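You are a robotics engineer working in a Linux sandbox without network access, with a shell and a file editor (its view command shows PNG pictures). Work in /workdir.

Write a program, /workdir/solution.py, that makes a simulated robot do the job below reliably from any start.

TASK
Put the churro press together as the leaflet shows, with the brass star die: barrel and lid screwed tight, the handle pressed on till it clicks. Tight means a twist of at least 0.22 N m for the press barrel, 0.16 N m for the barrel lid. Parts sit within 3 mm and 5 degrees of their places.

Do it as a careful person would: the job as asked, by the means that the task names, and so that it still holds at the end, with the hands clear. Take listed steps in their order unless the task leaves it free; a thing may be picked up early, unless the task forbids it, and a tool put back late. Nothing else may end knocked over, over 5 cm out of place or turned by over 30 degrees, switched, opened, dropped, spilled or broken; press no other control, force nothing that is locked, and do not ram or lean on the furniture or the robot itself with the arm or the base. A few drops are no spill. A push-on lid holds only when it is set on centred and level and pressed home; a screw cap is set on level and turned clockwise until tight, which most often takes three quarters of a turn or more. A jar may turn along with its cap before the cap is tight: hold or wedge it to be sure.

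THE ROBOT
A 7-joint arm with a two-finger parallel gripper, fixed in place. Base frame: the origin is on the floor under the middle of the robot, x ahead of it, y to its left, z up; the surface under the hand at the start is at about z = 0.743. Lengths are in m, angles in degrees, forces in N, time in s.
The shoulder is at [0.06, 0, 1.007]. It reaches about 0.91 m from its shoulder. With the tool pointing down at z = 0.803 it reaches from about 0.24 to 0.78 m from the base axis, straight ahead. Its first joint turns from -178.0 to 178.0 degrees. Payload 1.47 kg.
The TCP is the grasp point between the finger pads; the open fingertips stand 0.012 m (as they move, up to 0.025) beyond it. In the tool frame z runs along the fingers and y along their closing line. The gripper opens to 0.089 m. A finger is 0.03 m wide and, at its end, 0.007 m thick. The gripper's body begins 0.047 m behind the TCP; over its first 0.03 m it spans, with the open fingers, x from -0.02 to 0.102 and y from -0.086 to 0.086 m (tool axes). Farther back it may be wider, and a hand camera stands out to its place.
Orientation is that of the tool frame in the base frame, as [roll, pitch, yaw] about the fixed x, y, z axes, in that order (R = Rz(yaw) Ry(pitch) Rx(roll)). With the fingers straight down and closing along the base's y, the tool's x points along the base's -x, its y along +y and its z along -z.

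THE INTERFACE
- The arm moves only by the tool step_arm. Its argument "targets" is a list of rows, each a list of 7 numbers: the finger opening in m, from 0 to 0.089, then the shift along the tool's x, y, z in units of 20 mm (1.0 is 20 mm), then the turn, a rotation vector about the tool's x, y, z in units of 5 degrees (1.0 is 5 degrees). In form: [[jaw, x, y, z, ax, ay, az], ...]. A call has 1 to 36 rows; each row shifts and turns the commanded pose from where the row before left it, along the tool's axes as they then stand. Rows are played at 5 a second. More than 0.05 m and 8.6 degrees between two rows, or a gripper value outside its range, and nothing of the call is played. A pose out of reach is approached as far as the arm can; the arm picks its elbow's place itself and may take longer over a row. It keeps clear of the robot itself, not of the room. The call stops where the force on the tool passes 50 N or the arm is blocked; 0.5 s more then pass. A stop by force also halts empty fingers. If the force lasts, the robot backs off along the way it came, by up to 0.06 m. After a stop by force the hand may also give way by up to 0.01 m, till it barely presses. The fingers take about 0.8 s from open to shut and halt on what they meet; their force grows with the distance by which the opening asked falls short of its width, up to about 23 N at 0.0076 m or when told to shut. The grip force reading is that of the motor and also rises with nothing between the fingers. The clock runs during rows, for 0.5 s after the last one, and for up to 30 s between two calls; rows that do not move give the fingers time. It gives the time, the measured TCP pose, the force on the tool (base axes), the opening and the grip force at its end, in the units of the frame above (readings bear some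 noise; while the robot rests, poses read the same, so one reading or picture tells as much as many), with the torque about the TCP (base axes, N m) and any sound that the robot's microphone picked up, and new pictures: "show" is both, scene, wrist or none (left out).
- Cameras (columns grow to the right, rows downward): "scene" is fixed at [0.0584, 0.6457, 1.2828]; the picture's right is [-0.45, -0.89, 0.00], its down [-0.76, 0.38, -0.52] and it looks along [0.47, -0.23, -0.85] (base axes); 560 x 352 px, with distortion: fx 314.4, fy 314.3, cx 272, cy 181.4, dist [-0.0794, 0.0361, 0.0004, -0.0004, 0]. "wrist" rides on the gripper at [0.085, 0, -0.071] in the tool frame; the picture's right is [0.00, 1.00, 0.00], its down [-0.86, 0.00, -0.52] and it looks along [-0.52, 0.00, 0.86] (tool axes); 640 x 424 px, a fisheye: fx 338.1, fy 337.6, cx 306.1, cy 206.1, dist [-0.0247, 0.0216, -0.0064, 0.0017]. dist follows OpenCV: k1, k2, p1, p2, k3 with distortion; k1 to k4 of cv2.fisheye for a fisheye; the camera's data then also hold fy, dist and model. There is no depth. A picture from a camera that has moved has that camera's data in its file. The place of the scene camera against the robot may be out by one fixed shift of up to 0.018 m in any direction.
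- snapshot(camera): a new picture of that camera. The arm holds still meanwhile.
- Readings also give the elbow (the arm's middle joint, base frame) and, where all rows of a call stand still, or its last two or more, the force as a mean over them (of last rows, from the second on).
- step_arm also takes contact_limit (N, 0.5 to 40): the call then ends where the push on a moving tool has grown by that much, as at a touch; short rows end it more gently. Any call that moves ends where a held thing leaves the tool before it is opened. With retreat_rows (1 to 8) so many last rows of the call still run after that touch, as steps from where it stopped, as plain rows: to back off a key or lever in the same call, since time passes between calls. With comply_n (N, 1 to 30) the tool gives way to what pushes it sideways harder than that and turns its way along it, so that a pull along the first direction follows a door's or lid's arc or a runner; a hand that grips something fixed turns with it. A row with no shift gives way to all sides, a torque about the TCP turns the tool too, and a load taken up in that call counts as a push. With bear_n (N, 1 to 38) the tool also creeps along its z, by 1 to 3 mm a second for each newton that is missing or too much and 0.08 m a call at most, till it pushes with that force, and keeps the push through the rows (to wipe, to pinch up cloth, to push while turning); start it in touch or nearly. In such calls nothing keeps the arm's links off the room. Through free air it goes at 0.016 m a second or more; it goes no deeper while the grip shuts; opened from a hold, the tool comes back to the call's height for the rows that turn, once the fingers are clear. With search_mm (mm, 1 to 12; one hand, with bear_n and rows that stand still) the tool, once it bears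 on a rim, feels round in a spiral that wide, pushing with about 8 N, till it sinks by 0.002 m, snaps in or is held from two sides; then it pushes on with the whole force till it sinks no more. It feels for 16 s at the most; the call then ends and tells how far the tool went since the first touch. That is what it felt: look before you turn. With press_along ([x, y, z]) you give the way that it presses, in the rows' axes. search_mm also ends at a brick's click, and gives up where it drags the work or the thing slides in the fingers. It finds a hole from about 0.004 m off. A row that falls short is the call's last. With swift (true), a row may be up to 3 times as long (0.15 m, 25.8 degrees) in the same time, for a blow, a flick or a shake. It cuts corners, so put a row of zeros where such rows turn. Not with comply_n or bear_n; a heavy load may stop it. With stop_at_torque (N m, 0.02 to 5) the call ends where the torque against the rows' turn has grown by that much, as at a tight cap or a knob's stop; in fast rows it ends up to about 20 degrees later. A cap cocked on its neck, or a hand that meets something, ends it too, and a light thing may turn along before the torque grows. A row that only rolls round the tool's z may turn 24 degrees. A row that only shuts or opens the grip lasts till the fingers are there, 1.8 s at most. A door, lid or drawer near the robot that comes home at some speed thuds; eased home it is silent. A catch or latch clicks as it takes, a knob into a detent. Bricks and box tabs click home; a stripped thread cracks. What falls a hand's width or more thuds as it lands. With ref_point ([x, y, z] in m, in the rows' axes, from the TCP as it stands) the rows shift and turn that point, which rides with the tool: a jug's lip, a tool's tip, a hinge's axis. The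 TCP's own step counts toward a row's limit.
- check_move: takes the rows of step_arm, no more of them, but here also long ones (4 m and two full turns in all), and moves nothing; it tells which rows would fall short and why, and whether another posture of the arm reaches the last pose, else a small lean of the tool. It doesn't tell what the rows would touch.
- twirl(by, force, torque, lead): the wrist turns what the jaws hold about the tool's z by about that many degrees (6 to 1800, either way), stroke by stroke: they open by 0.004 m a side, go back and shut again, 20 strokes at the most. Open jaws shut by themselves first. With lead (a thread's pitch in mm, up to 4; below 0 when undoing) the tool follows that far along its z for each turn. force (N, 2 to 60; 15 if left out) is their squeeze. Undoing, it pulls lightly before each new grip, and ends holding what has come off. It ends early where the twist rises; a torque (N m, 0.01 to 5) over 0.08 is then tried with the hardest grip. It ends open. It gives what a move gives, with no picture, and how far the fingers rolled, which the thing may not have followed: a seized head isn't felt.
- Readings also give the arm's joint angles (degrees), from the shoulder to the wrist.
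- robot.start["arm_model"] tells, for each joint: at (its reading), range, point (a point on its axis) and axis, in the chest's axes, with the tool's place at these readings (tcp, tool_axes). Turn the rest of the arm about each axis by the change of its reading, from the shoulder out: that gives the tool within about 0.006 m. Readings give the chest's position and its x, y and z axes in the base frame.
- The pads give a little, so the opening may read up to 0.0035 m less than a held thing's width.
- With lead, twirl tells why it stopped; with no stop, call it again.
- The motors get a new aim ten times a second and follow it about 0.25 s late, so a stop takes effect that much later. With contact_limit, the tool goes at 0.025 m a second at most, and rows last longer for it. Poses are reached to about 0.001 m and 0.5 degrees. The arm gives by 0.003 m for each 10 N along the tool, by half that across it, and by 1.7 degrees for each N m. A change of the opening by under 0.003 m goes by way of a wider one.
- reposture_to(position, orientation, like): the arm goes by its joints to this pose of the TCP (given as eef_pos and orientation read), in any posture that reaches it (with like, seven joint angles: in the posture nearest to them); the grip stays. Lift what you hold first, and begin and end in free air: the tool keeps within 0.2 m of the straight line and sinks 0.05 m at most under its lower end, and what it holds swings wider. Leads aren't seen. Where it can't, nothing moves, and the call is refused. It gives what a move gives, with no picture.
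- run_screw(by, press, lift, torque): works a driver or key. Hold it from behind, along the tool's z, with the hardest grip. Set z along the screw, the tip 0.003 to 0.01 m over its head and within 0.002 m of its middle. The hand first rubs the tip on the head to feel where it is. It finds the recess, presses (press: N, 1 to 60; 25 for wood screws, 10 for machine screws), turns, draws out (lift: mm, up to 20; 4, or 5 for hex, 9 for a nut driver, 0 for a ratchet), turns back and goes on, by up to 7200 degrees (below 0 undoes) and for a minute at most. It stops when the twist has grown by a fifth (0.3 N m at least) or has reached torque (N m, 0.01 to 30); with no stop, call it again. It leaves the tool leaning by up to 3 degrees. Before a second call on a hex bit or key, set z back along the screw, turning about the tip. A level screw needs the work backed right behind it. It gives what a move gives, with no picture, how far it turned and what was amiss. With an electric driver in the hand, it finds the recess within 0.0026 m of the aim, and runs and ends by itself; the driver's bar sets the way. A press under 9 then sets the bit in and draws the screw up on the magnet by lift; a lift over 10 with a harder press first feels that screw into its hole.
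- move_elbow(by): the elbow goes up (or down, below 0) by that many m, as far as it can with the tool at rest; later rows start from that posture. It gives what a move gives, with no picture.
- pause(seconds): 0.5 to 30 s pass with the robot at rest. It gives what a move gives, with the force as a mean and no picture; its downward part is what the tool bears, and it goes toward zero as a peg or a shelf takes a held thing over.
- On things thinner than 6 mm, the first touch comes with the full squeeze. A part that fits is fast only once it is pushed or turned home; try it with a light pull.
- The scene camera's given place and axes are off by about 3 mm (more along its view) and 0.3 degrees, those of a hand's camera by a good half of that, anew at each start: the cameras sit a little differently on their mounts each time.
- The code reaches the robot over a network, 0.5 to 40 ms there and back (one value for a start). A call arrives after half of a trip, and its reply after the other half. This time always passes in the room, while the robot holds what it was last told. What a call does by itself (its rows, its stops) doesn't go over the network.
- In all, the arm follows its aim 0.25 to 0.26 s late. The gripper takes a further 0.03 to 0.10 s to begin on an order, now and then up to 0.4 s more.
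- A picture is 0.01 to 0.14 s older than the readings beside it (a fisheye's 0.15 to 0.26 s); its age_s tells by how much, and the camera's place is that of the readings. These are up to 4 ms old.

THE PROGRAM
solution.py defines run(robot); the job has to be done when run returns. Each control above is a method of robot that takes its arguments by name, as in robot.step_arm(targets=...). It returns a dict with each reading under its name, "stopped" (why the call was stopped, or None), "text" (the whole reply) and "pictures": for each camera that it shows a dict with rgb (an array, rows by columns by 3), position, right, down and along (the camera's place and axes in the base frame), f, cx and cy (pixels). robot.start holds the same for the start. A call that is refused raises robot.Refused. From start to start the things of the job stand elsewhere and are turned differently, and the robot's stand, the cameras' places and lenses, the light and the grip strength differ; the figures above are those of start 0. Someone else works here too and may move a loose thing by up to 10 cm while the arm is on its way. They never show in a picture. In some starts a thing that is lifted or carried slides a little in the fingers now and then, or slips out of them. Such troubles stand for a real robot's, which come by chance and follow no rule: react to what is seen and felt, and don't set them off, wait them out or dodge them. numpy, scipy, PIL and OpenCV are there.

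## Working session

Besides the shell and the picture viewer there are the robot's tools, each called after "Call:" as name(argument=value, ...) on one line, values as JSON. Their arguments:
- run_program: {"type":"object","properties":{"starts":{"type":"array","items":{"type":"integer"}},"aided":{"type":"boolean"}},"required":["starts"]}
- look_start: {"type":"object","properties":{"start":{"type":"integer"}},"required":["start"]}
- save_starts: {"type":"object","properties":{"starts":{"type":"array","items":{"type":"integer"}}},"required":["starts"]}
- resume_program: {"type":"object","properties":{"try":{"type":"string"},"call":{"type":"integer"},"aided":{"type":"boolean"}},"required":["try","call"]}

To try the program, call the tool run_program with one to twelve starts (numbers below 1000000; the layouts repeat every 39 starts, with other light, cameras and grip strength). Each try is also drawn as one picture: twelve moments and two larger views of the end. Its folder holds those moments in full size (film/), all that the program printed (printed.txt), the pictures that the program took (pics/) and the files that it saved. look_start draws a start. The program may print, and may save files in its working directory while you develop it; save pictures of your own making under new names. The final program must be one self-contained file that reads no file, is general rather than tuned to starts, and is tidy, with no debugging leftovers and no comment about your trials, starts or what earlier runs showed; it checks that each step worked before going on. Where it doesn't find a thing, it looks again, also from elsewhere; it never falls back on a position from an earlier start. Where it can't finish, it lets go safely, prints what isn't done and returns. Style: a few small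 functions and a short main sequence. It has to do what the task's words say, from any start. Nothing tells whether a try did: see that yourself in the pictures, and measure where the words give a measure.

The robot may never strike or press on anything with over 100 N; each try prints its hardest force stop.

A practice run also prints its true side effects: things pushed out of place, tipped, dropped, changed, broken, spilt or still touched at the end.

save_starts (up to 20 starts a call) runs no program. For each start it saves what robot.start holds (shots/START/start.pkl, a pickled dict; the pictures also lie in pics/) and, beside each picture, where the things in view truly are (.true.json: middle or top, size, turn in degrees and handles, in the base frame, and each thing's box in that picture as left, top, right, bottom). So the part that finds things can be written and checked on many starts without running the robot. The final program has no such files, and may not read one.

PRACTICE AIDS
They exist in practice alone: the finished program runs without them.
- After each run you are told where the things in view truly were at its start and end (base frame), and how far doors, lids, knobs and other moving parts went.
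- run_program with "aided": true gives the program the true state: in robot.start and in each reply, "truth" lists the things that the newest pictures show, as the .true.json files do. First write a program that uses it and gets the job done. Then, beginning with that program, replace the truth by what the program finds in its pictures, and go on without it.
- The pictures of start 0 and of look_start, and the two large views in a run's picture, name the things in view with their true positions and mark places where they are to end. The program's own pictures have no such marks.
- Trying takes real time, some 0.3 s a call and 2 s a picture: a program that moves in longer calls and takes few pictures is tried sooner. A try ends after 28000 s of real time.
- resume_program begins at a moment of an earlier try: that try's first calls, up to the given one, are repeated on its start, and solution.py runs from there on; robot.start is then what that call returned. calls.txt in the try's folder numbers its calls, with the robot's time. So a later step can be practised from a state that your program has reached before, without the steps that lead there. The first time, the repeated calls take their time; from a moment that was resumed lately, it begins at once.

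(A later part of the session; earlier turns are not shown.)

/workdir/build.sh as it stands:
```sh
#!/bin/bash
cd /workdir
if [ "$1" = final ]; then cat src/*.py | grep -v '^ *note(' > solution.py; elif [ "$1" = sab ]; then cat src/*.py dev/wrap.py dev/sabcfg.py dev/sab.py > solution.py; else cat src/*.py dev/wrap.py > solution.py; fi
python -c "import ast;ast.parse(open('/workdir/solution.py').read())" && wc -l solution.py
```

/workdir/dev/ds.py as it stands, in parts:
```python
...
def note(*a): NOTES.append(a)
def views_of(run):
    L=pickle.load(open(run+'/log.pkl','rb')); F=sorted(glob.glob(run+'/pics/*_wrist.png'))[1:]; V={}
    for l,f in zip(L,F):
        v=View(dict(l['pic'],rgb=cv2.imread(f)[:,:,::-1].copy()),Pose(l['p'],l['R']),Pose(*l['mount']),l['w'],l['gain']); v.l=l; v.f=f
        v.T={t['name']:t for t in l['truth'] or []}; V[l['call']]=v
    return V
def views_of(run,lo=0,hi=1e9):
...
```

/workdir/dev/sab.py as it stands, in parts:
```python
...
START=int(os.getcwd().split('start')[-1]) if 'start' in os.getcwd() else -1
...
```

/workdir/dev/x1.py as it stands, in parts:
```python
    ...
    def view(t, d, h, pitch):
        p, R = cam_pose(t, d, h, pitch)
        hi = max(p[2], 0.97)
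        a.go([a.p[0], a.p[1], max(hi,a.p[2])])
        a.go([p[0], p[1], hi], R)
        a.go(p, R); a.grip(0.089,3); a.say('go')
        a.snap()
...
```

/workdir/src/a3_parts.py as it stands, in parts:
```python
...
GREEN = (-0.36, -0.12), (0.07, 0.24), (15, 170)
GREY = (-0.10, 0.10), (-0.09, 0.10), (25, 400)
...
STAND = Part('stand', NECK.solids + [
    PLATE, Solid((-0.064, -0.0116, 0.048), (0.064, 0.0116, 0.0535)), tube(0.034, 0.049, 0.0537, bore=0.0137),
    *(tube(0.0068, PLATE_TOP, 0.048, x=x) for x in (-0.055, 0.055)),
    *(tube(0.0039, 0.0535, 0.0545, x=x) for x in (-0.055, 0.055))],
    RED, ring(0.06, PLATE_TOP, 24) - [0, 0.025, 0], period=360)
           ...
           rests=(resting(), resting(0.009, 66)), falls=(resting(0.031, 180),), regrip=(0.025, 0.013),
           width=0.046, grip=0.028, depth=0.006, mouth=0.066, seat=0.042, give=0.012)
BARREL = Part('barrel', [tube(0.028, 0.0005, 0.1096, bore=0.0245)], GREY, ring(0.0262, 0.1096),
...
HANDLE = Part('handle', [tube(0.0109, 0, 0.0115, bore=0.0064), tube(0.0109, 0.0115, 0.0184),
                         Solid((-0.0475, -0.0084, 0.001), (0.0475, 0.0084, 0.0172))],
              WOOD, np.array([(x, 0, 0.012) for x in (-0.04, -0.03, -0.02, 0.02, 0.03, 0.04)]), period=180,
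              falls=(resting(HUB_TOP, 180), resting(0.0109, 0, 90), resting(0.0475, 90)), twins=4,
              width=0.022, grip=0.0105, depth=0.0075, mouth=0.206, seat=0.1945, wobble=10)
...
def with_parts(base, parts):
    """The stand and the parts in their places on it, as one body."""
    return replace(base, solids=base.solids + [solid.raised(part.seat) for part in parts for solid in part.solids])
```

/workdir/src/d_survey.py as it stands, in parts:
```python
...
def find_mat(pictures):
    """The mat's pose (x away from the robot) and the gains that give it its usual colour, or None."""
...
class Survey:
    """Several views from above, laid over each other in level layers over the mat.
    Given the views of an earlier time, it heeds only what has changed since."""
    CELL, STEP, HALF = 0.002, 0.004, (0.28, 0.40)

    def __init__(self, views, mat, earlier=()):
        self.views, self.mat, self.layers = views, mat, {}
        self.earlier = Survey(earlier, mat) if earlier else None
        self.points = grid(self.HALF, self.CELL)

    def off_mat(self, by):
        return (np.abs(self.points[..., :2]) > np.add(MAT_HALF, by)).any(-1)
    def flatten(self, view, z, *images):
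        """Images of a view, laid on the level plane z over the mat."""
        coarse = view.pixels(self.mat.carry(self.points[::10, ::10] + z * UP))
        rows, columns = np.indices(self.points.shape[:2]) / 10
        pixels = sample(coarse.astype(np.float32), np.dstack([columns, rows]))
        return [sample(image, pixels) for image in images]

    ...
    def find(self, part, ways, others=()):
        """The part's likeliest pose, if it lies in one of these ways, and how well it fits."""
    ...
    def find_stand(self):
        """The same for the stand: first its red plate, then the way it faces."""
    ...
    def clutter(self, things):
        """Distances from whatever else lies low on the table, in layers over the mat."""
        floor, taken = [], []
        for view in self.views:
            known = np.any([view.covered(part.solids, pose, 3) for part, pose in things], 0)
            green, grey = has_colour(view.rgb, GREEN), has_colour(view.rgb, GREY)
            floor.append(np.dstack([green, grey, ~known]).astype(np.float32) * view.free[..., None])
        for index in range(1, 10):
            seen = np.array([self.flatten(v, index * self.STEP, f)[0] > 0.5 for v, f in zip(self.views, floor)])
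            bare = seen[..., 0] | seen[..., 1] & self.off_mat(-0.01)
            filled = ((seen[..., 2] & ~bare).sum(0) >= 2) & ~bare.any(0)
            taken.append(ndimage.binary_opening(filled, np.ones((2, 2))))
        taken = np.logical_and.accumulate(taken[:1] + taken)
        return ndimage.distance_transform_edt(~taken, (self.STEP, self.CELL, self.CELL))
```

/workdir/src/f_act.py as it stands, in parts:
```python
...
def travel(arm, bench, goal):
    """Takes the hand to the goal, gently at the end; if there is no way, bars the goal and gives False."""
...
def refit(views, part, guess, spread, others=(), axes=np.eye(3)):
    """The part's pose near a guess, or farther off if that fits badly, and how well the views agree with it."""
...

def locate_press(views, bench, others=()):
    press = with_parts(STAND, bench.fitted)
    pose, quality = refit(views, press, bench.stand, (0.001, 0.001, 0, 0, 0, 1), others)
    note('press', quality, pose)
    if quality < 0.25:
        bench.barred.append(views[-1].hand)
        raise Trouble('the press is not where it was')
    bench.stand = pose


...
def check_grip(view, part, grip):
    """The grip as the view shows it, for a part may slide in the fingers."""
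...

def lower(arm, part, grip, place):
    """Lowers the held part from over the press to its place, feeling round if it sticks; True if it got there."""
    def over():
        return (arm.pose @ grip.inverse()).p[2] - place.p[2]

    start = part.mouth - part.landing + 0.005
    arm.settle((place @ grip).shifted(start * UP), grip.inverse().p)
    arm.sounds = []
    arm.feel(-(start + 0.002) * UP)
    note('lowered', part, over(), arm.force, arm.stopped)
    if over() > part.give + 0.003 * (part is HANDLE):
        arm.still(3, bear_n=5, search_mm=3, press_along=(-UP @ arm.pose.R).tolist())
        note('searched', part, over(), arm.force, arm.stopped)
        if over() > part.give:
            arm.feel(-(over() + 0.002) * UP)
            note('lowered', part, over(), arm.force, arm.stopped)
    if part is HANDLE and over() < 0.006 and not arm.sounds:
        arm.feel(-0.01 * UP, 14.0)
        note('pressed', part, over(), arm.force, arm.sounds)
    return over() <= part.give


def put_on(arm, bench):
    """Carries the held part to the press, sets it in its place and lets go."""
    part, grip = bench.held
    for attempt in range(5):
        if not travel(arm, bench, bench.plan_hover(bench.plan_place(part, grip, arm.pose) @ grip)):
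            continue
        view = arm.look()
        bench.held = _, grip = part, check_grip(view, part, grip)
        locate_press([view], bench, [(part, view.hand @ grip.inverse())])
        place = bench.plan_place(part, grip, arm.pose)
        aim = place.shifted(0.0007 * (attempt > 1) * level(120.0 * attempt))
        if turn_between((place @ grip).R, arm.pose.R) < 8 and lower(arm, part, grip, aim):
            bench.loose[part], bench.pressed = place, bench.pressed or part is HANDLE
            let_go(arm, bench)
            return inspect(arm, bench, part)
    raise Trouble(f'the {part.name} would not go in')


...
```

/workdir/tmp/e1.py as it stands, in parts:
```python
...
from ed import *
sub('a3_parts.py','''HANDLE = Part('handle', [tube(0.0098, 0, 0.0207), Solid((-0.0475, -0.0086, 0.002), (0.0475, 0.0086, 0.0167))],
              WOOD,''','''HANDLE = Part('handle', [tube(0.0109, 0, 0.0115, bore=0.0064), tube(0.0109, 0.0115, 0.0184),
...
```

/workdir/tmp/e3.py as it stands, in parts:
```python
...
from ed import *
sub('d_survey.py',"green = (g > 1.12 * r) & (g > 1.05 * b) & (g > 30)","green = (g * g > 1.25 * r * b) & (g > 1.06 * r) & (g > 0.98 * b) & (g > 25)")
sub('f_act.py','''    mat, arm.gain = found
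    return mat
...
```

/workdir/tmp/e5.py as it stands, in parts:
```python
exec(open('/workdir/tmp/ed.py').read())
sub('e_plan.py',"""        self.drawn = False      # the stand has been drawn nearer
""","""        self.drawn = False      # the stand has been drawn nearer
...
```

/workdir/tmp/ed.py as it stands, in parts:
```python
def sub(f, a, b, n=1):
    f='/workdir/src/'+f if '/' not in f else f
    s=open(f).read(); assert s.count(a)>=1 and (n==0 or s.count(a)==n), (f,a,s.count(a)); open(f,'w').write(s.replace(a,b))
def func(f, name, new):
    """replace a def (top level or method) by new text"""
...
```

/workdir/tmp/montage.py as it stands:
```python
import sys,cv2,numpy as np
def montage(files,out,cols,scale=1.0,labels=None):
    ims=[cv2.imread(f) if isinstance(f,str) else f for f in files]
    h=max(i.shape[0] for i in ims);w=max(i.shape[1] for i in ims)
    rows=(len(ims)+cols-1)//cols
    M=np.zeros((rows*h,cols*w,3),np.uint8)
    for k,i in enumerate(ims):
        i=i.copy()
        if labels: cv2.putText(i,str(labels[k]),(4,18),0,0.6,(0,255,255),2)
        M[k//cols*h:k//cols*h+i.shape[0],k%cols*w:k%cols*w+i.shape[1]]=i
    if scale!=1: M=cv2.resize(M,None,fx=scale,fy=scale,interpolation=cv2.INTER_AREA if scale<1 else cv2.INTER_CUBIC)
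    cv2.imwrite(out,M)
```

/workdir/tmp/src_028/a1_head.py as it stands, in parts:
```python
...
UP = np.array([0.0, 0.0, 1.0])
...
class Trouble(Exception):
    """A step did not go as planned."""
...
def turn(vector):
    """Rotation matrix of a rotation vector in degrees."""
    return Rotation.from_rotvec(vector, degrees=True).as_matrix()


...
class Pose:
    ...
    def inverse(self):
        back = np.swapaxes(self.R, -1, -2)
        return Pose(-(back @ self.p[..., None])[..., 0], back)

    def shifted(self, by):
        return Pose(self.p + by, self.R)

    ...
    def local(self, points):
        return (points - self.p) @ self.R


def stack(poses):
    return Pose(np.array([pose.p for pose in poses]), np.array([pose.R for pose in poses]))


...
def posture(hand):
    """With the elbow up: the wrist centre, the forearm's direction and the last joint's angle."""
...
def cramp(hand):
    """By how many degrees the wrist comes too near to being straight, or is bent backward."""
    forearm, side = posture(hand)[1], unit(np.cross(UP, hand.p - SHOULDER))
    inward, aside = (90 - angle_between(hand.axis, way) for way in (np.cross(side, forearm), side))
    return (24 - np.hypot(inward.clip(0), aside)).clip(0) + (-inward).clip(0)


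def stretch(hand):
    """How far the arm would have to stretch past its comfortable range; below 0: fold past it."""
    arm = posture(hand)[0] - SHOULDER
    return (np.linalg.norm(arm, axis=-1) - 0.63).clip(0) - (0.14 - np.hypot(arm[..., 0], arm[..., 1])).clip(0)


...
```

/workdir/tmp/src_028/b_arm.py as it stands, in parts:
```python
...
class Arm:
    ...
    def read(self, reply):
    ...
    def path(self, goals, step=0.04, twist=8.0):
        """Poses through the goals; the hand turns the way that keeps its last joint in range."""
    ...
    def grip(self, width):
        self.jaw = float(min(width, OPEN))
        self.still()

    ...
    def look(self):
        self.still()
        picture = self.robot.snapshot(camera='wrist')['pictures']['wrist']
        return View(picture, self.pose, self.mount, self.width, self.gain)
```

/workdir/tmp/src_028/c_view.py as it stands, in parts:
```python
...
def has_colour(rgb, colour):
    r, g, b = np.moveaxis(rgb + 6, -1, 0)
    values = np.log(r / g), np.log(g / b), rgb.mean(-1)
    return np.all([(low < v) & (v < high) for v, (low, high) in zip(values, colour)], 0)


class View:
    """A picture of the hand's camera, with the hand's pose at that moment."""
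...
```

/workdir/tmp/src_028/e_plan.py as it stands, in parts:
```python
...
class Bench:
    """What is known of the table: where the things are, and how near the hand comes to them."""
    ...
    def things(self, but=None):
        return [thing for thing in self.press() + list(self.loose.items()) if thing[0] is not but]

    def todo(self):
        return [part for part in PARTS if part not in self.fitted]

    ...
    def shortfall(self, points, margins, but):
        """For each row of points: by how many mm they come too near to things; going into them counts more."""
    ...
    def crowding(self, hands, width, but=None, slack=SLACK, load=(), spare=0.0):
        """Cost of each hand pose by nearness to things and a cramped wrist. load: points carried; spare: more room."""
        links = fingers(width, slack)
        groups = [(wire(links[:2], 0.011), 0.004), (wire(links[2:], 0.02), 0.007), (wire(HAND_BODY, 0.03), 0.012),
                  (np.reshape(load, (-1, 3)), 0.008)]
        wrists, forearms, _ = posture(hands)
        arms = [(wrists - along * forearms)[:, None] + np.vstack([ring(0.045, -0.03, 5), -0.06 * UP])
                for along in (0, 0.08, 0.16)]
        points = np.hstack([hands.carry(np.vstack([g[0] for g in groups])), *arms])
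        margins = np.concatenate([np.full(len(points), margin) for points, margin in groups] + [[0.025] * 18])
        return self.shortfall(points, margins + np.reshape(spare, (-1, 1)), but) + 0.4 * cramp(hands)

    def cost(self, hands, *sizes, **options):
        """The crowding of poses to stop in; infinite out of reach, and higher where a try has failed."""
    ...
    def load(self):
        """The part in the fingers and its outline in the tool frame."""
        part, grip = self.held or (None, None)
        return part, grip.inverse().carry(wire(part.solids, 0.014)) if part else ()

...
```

View /workdir/tmp/a.png

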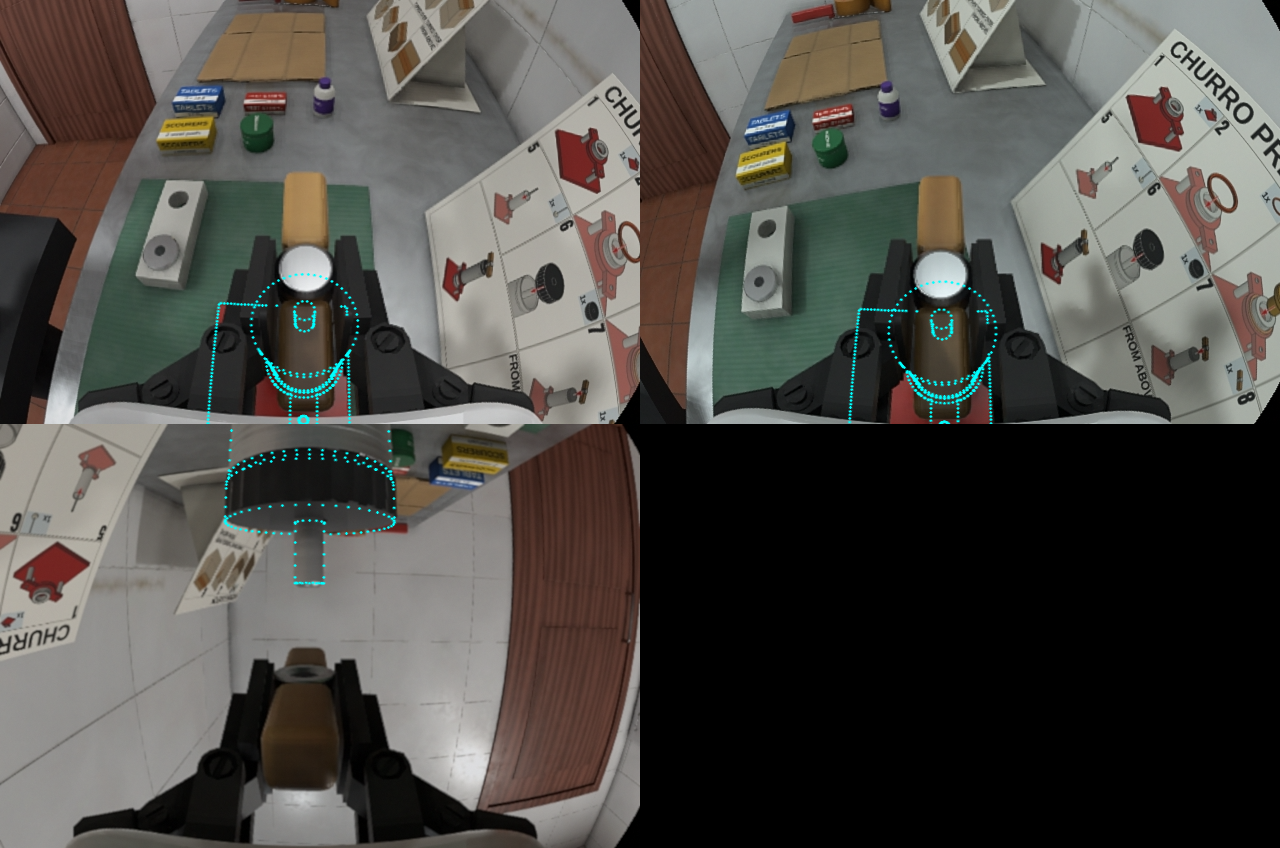

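```bash
cd /workdir && sed -n '88,112p' runs/029_start45/notes.txt | cut -c1-170; cat > tmp/z15.py <<'E'
exec(open('/workdir/dev/ds.py').read())
V=views_of('029_start45',170,345); print(list(V))
ims=[V[c].picture['rgb'][:,:,::-1].copy() for c in (179,185,213,239,261,340) if c in V]
cv2.imwrite('/workdir/tmp/a.png',np.vstack([np.hstack(ims[i:i+2]) for i in (0,2,4)]))
for c in (185,213,239,261,305): v=V[c]; print(c,v.hand.p,v.hand.axis,v.hand.R[:,0],posture(v.hand))
print({k:t['centre'] for k,t in V[185].T.items()})
E
python tmp/z15.py
```

```text
376 504s lowered star die 0.01492 (0.1 -0.5 0.2) row 3: contact
381 508s held star die 0.6688 [0.4917 0.5109 0.8389 t0.2 y147.7] err(0.7 -1.1 0.9) T t7 y-176.0 (0.0 -0.0 0.0)
381 508s press 0.4421 [0.4915 0.5107 0.7430 t0.0 y-32.1] err(0.3 -0.5) y-32.0
390 517s lowered star die 0.02213 (1.1 -0.3 -1.5) row 5: contact
391 522s searched star die 0.0153 (1.2 0.9 1.9) row 3: it sank and bears again, or is held from two sides
392 524s lowered star die 0.0151 (1.1 0.7 0.5) row 3: contact
392 524s TROUBLE the star die would not go in
392 524s rest star die 5.731 [0.6381 0.3660 0.7420 t0.0 y120.0] err(147.1 -146.0 -96.0) T t7 y-176.0
404 546s truth star die [0.491, 0.512, 0.854] -> [0.638, 0.368, 0.759] tilt 0
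416 557s stand 0.5321 [0.4913 0.5111 0.7430 t0.0 y-32.3] err(0.0 -0.1) y-32.0
416 557s refound star die 0.5545 [0.6368 0.3688 0.7438 t1.8 y120.0] err(-0.7 0.6 0.8) T t0 y156.0
416 557s refound barrel 0.5145 [0.3551 0.4092 0.7438 t0.1 y45.0] err(0.1 1.1 0.8) T t0 y-125.0
416 557s refound plunger 0.7131 [0.3409 0.6768 0.7442 t0.2 y45.0] err(0.2 0.9 1.2) T t0 y-160.0
416 557s refound lid 0.6267 [0.5750 0.2193 0.7440 t1.8 y45.0] err(-0.9 0.9 1.5) T t0 y-68.0
416 557s refound handle 0.5255 [0.3974 0.5652 0.7436 t2.4 y56.1] err(0.2 0.5 1.1) T t0 y56.0
416 557s refound drip dish 0.5843 [0.4271 0.3373 0.7437 t1.5 y45.0] err(-0.1 1.2 1.2) T t0 y-28.0
432 583s located star die 0.6097 [0.6381 0.3687 0.7425 t0.0 y120.0] err(0.1 0.7 -0.5) T t0 y156.0
432 583s plan star die 0 0
439 590s located star die 0.6228 [0.6381 0.3685 0.7425 t0.0 y120.0] err(0.1 0.5 -0.5) T t0 y156.0
456 605s reached (-0.7 -0.2 0.0)
457 607s gripped 0.046 0.046 [28.0, 56.0, 8.0, 63.0, -7.0, 62.0, -144.0]
463 613s held star die 0.6364 [0.4906 0.5114 0.8402 t0.7 y117.5] err(0.4 0.4 0.2) T t0 y154.0 (0.1 -0.3 -0.8)
463 613s press 0.5224 [0.4915 0.5110 0.7430 t0.0 y-32.2] err(0.3 -0.2) y-32.0
472 624s lowered star die 0.002326 (1.1 0.7 -2.0) row 11: contact
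480 630s truth star die [0.49, 0.511, 0.856] -> [0.491, 0.511, 0.801] tilt 0
[173, 179, 185, 202, 207, 213, 228, 233, 239, 250, 255, 261, 271, 274, 277, 280, 283, 289, 294, 299, 305, 326, 340]
185 [0.2082 0.6199 0.8147] [-0.0491 -0.171  -0.984 ] [-0.6969  0.7116 -0.0889] (array([0.2026, 0.5895, 1.0713]), array([ 0.2132,  0.8815, -0.4212]), np.float64(-57.751485794374986))
213 [0.1858 0.6254 0.8093] [ 0.3835 -0.2875 -0.8776] [-0.457   0.7667 -0.4509] (array([0.0902, 0.6241, 1.0494]), array([ 0.0446,  0.9214, -0.3861]), np.float64(-30.34371925768749))
239 [0.1916 0.6152 0.8151] [ 0.1829  0.0189 -0.9829] [ 0.5627 -0.8218  0.0889] (array([0.1454, 0.5346, 1.0562]), array([ 0.125 ,  0.7825, -0.61  ]), np.float64(144.31354388806363))
261 [0.1729 0.6212 0.8088] [ 0.5964 -0.3176 -0.7372] [-0.1498  0.8582 -0.4909] (array([0.0278, 0.6305, 1.0225]), array([-0.0467,  0.9162, -0.3979]), np.float64(-8.660158703253531))
305 [0.2023 0.5882 0.8107] [ 0.2353  0.2506 -0.9391] [-0.5792  0.812   0.0715] (array([0.1569, 0.4532, 1.0263]), array([ 0.1339,  0.6261, -0.7681]), np.float64(-26.637145734503246))
{'churro press stand': [0.478, 0.49, 0.776], 'barrel seal': [0.492, 0.51, 0.799], 'star die': [0.212, 0.602, 0.757], 'press plunger': [0.341, 0.676, 0.809], 'drip dish': [0.427, 0.336, 0.751], 'press barrel': [0.355, 0.408, 0.798], 'barrel lid': [0.576, 0.218, 0.754], 'wooden handle': [0.397, 0.565, 0.753], 'round die': [0.339, 0.494, 0.763], 'scourer pack': [0.165, 0.625, 0.757], 'descaler tub': [0.245, 0.709, 0.76], 'tablet pack': [0.098, 0.685, 0.758], 'churro press leaflet': [0.675, 0.724, 0.873], 'rinse aid bottle': [0.257, 0.837, 0.773], 'test strip pack': [0.183, 0.77, 0.752], 'short divider': [0.931, 0.157, 0.77], 'brown carton right bottom flap': [-0.004, 0.802, 0.744], 'brown carton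 right wall': [0.056, 0.862, 0.744], 'brown carton back bottom flap': [-0.032, 0.824, 0.751]}
```

View /workdir/tmp/a.png

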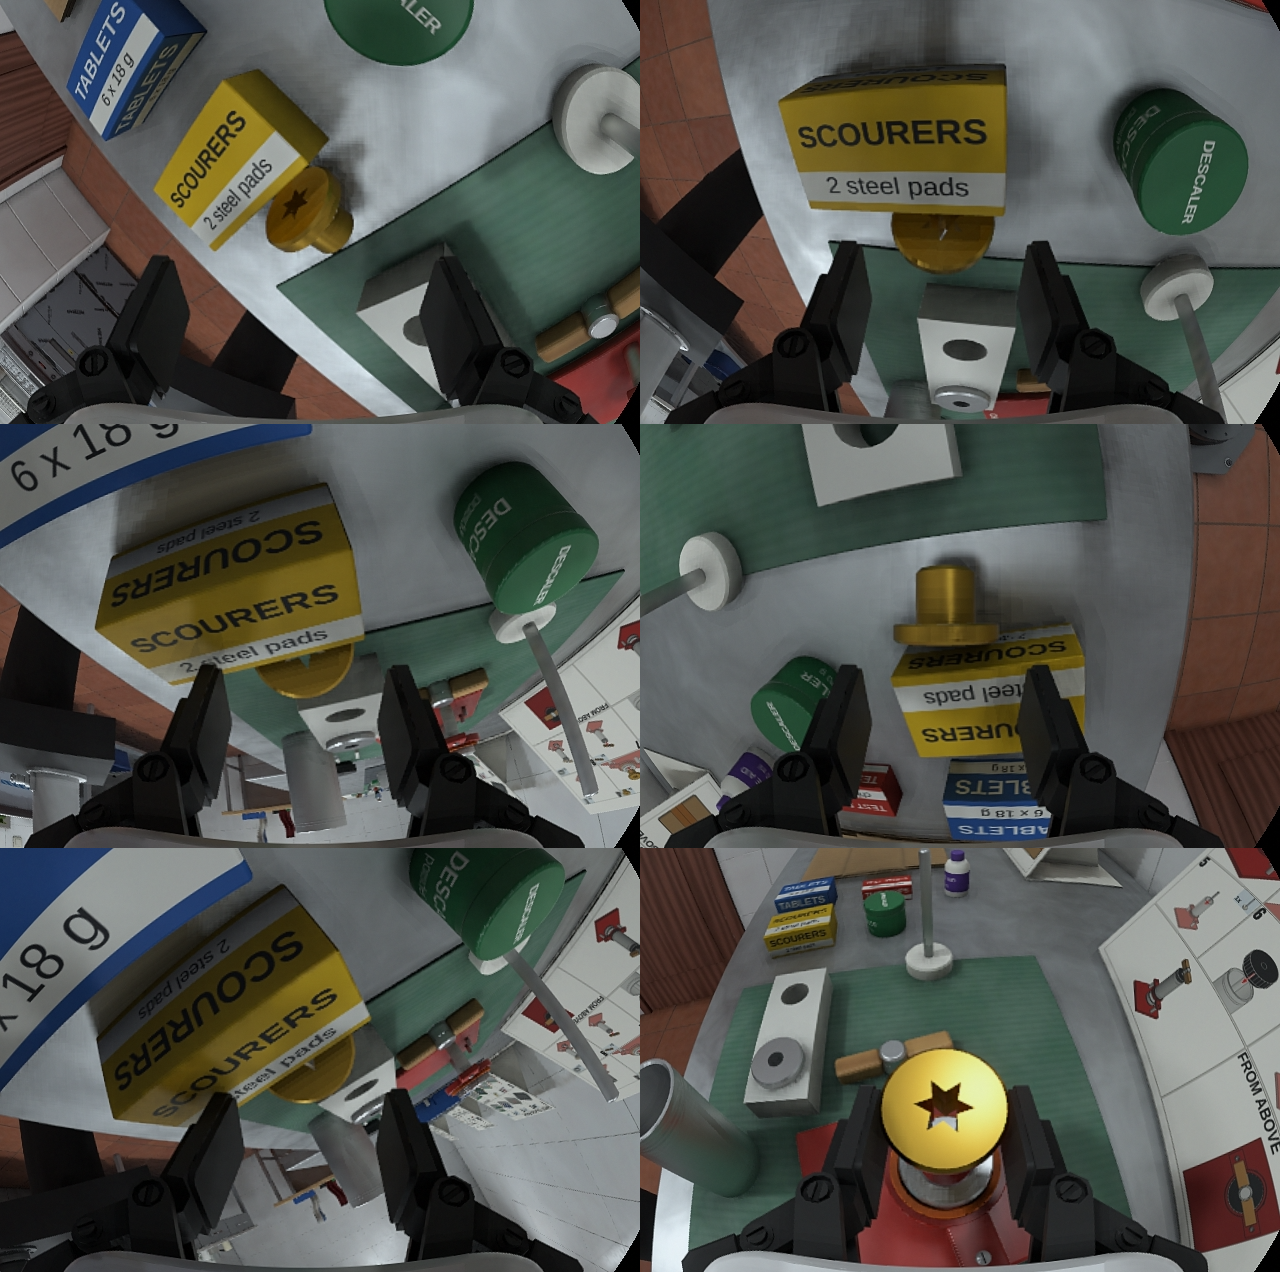

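```bash
cd /workdir && cat > tmp/z16.py <<'E'
exec(open('/workdir/dev/ds.py').read())
V=list(views_of('029_start45',34,52).values())[-5:]; mat,g=find_mat([v.picture for v in V]); V=[View(v.picture,v.hand,v.mount,v.l['w'],g) for v in V]
b=Bench(); b.mat=mat; S=Survey(V,mat); b.stand=S.find_stand()[0]
for p in b.todo():
    pose,q=S.find(p,p.rests,b.things())
    if q>0.2: b.loose[p]=pose
C=S.clutter(b.things()); H=(C==0).sum(0)
ims=[S.flatten(v,0.028,v.picture['rgb'])[0][:,:,::-1] for v in V[:3]]+[cv2.applyColorMap((H*25).astype(np.uint8),cv2.COLORMAP_JET)]
im=np.hstack([cv2.addWeighted(ims[1],1,ims[3],0,0),ims[0],ims[2],cv2.addWeighted(ims[1],0.5,ims[3],0.5,0)])[200:]
cv2.imwrite('/workdir/tmp/a.png',cv2.resize(im,None,fx=1.6,fy=1.6))
for k,t in V[-1].T.items(): print(k,t['size'],mat.local(np.array(t['centre'])).round(3),t['yaw'])
E
python tmp/z16.py
```

```text
Traceback (most recent call last):
  File "/workdir/tmp/z16.py", line 11, in <module>
    for k,t in V[-1].T.items(): print(k,t['size'],mat.local(np.array(t['centre'])).round(3),t['yaw'])
               ^^^^^^^
AttributeError: 'View' object has no attribute 'T'
```

View /workdir/tmp/a.png

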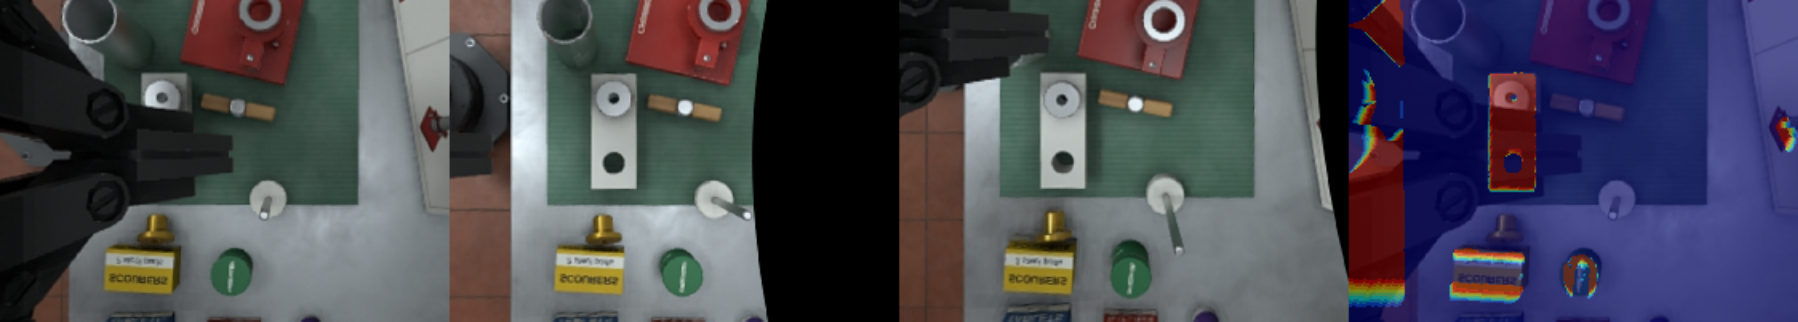

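```bash
cd /workdir && cat > tmp/e4.py <<'E'
import sys; sys.path.insert(0,'/workdir/tmp')
from ed import *
sub('d_survey.py',"CELL, STEP, HALF = 0.002, 0.004, (0.28, 0.40)","CELL, STEP, HALF = 0.002, 0.004, (0.28, 0.46)")
sub('d_survey.py','''            green, grey = has_colour(view.rgb, GREEN), has_colour(view.rgb, GREY)
''','''            green, grey = has_colour(view.rgb, GREEN), has_colour(view.rgb, GREY)
            grey &= ndimage.grey_opening(green | grey | known, size=17)     # a narrow patch is a label, not the table
''')
sub('a3_parts.py',"mouth=0.066, seat=0.042, give=0.012)","mouth=0.066, seat=0.042, give=0.016)")
sub('e_plan.py','''        """Cost of each hand pose by nearness to things and a cramped wrist. load: points carried; spare: more room."""''','''        """Cost of each hand pose by nearness to things and strain on the arm. load: points carried; spare: more room."""''')
sub('e_plan.py','''        return self.shortfall(points, margins + np.reshape(spare, (-1, 1)), but) + 0.4 * cramp(hands)''','''        strain = 0.4 * cramp(hands) + 1000 * (stretch(hands) - 0.01).clip(0)
        return self.shortfall(points, margins + np.reshape(spare, (-1, 1)), but) + strain''')
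func('f_act.py','locate_press','''
def find_press(views, bench, others=()):
    """Corrects the press's pose from the views; False if they do not show it there."""
    pose, quality = refit(views, with_parts(STAND, bench.fitted), bench.stand, (0.001, 0.001, 0, 0, 0, 1), others)
    note('press', quality, pose)
    if quality > 0.25:
        bench.stand = pose
    return quality > 0.25


def locate_press(views, bench, others=()):
    if not find_press(views, bench, others):
        bench.barred.append(views[-1].hand)
        raise Trouble('the press is not where it was')
''')
sub('f_act.py','''def lower(arm, part, grip, place):''','''def take_aim(arm, bench):
    """From over the press, sees how the held part sits and where the press is; from aside if the hand hides it."""
    (part, grip), view = bench.held, arm.look()
    bench.held = _, grip = part, check_grip(view, part, grip)
    if not find_press([view], bench, [(part, view.hand @ grip.inverse())]):
        sides = stack([view.hand.shifted(0.03 * UP + aside * view.hand.R[:, 1]) for aside in (0.07, -0.07)])
        travel(arm, bench, sides[np.argmin(bench.cost(sides, arm.width, part, 0.0, bench.load()[1]))])
        locate_press([arm.look()], bench, [(part, arm.pose @ grip.inverse())])
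        if not travel(arm, bench, view.hand):
            raise Trouble('there is no way back to the press')
    return grip


def lower(arm, part, grip, place):''')
sub('f_act.py','''        view = arm.look()
        bench.held = _, grip = part, check_grip(view, part, grip)
        locate_press([view], bench, [(part, view.hand @ grip.inverse())])
        place =''','''        grip = take_aim(arm, bench)
        place =''')
E
python tmp/e4.py; sed -i 's/^for k,t in V\[-1\].*//' tmp/z16.py; python tmp/z16.py
```

```text
(no output)
```

View /workdir/tmp/a.png

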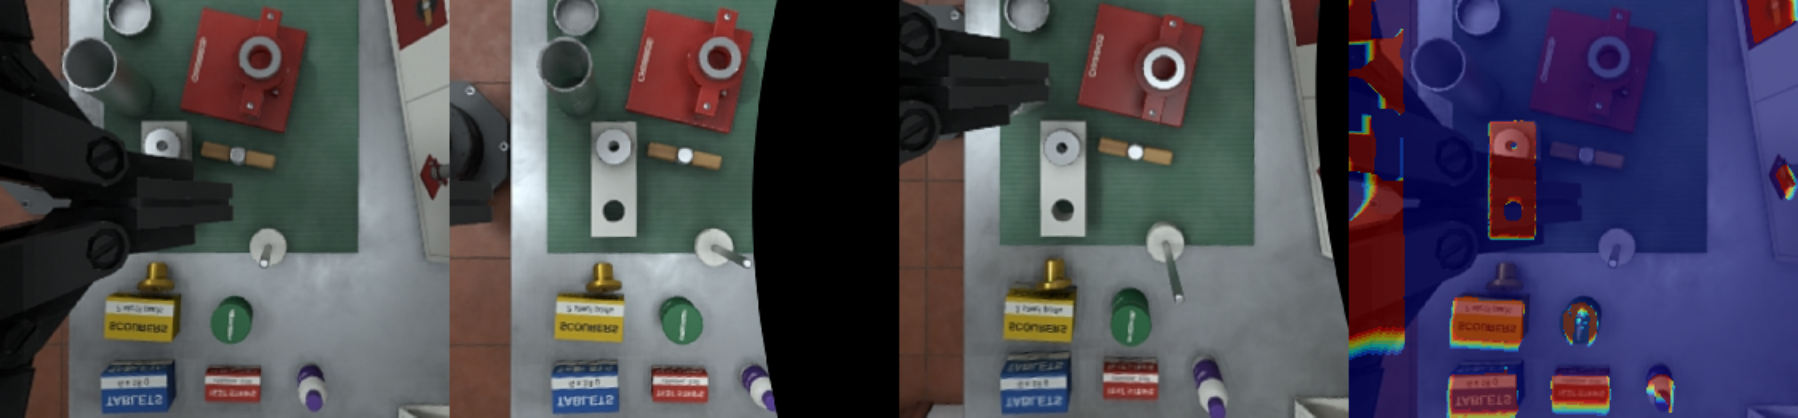

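```bash
cd /workdir && cat >> dev/sab.py <<'E'
_lower=lower
def lower(arm,part,grip,place):
    if part is HANDLE and ASKEW.get(START):
        place=Pose(place.p,turn(ASKEW.pop(START)*UP)@place.R); note('SABOTAGE askew')
    return _lower(arm,part,grip,place)
E
cat > dev/sabcfg.py <<'E'
SABCFG='''
SAB={}
ASKEW={53:14,54:-25}
DROP={55:{'lid':[(0.15,50)],'drip dish':[(0.15,55)]},57:{'lid':[(0.2,35)],'drip dish':[(0.2,40)]},58:{'handle':[(0.07,60,120)]}}
'''
E
./build.sh sab
```

```text
1725 solution.py
```

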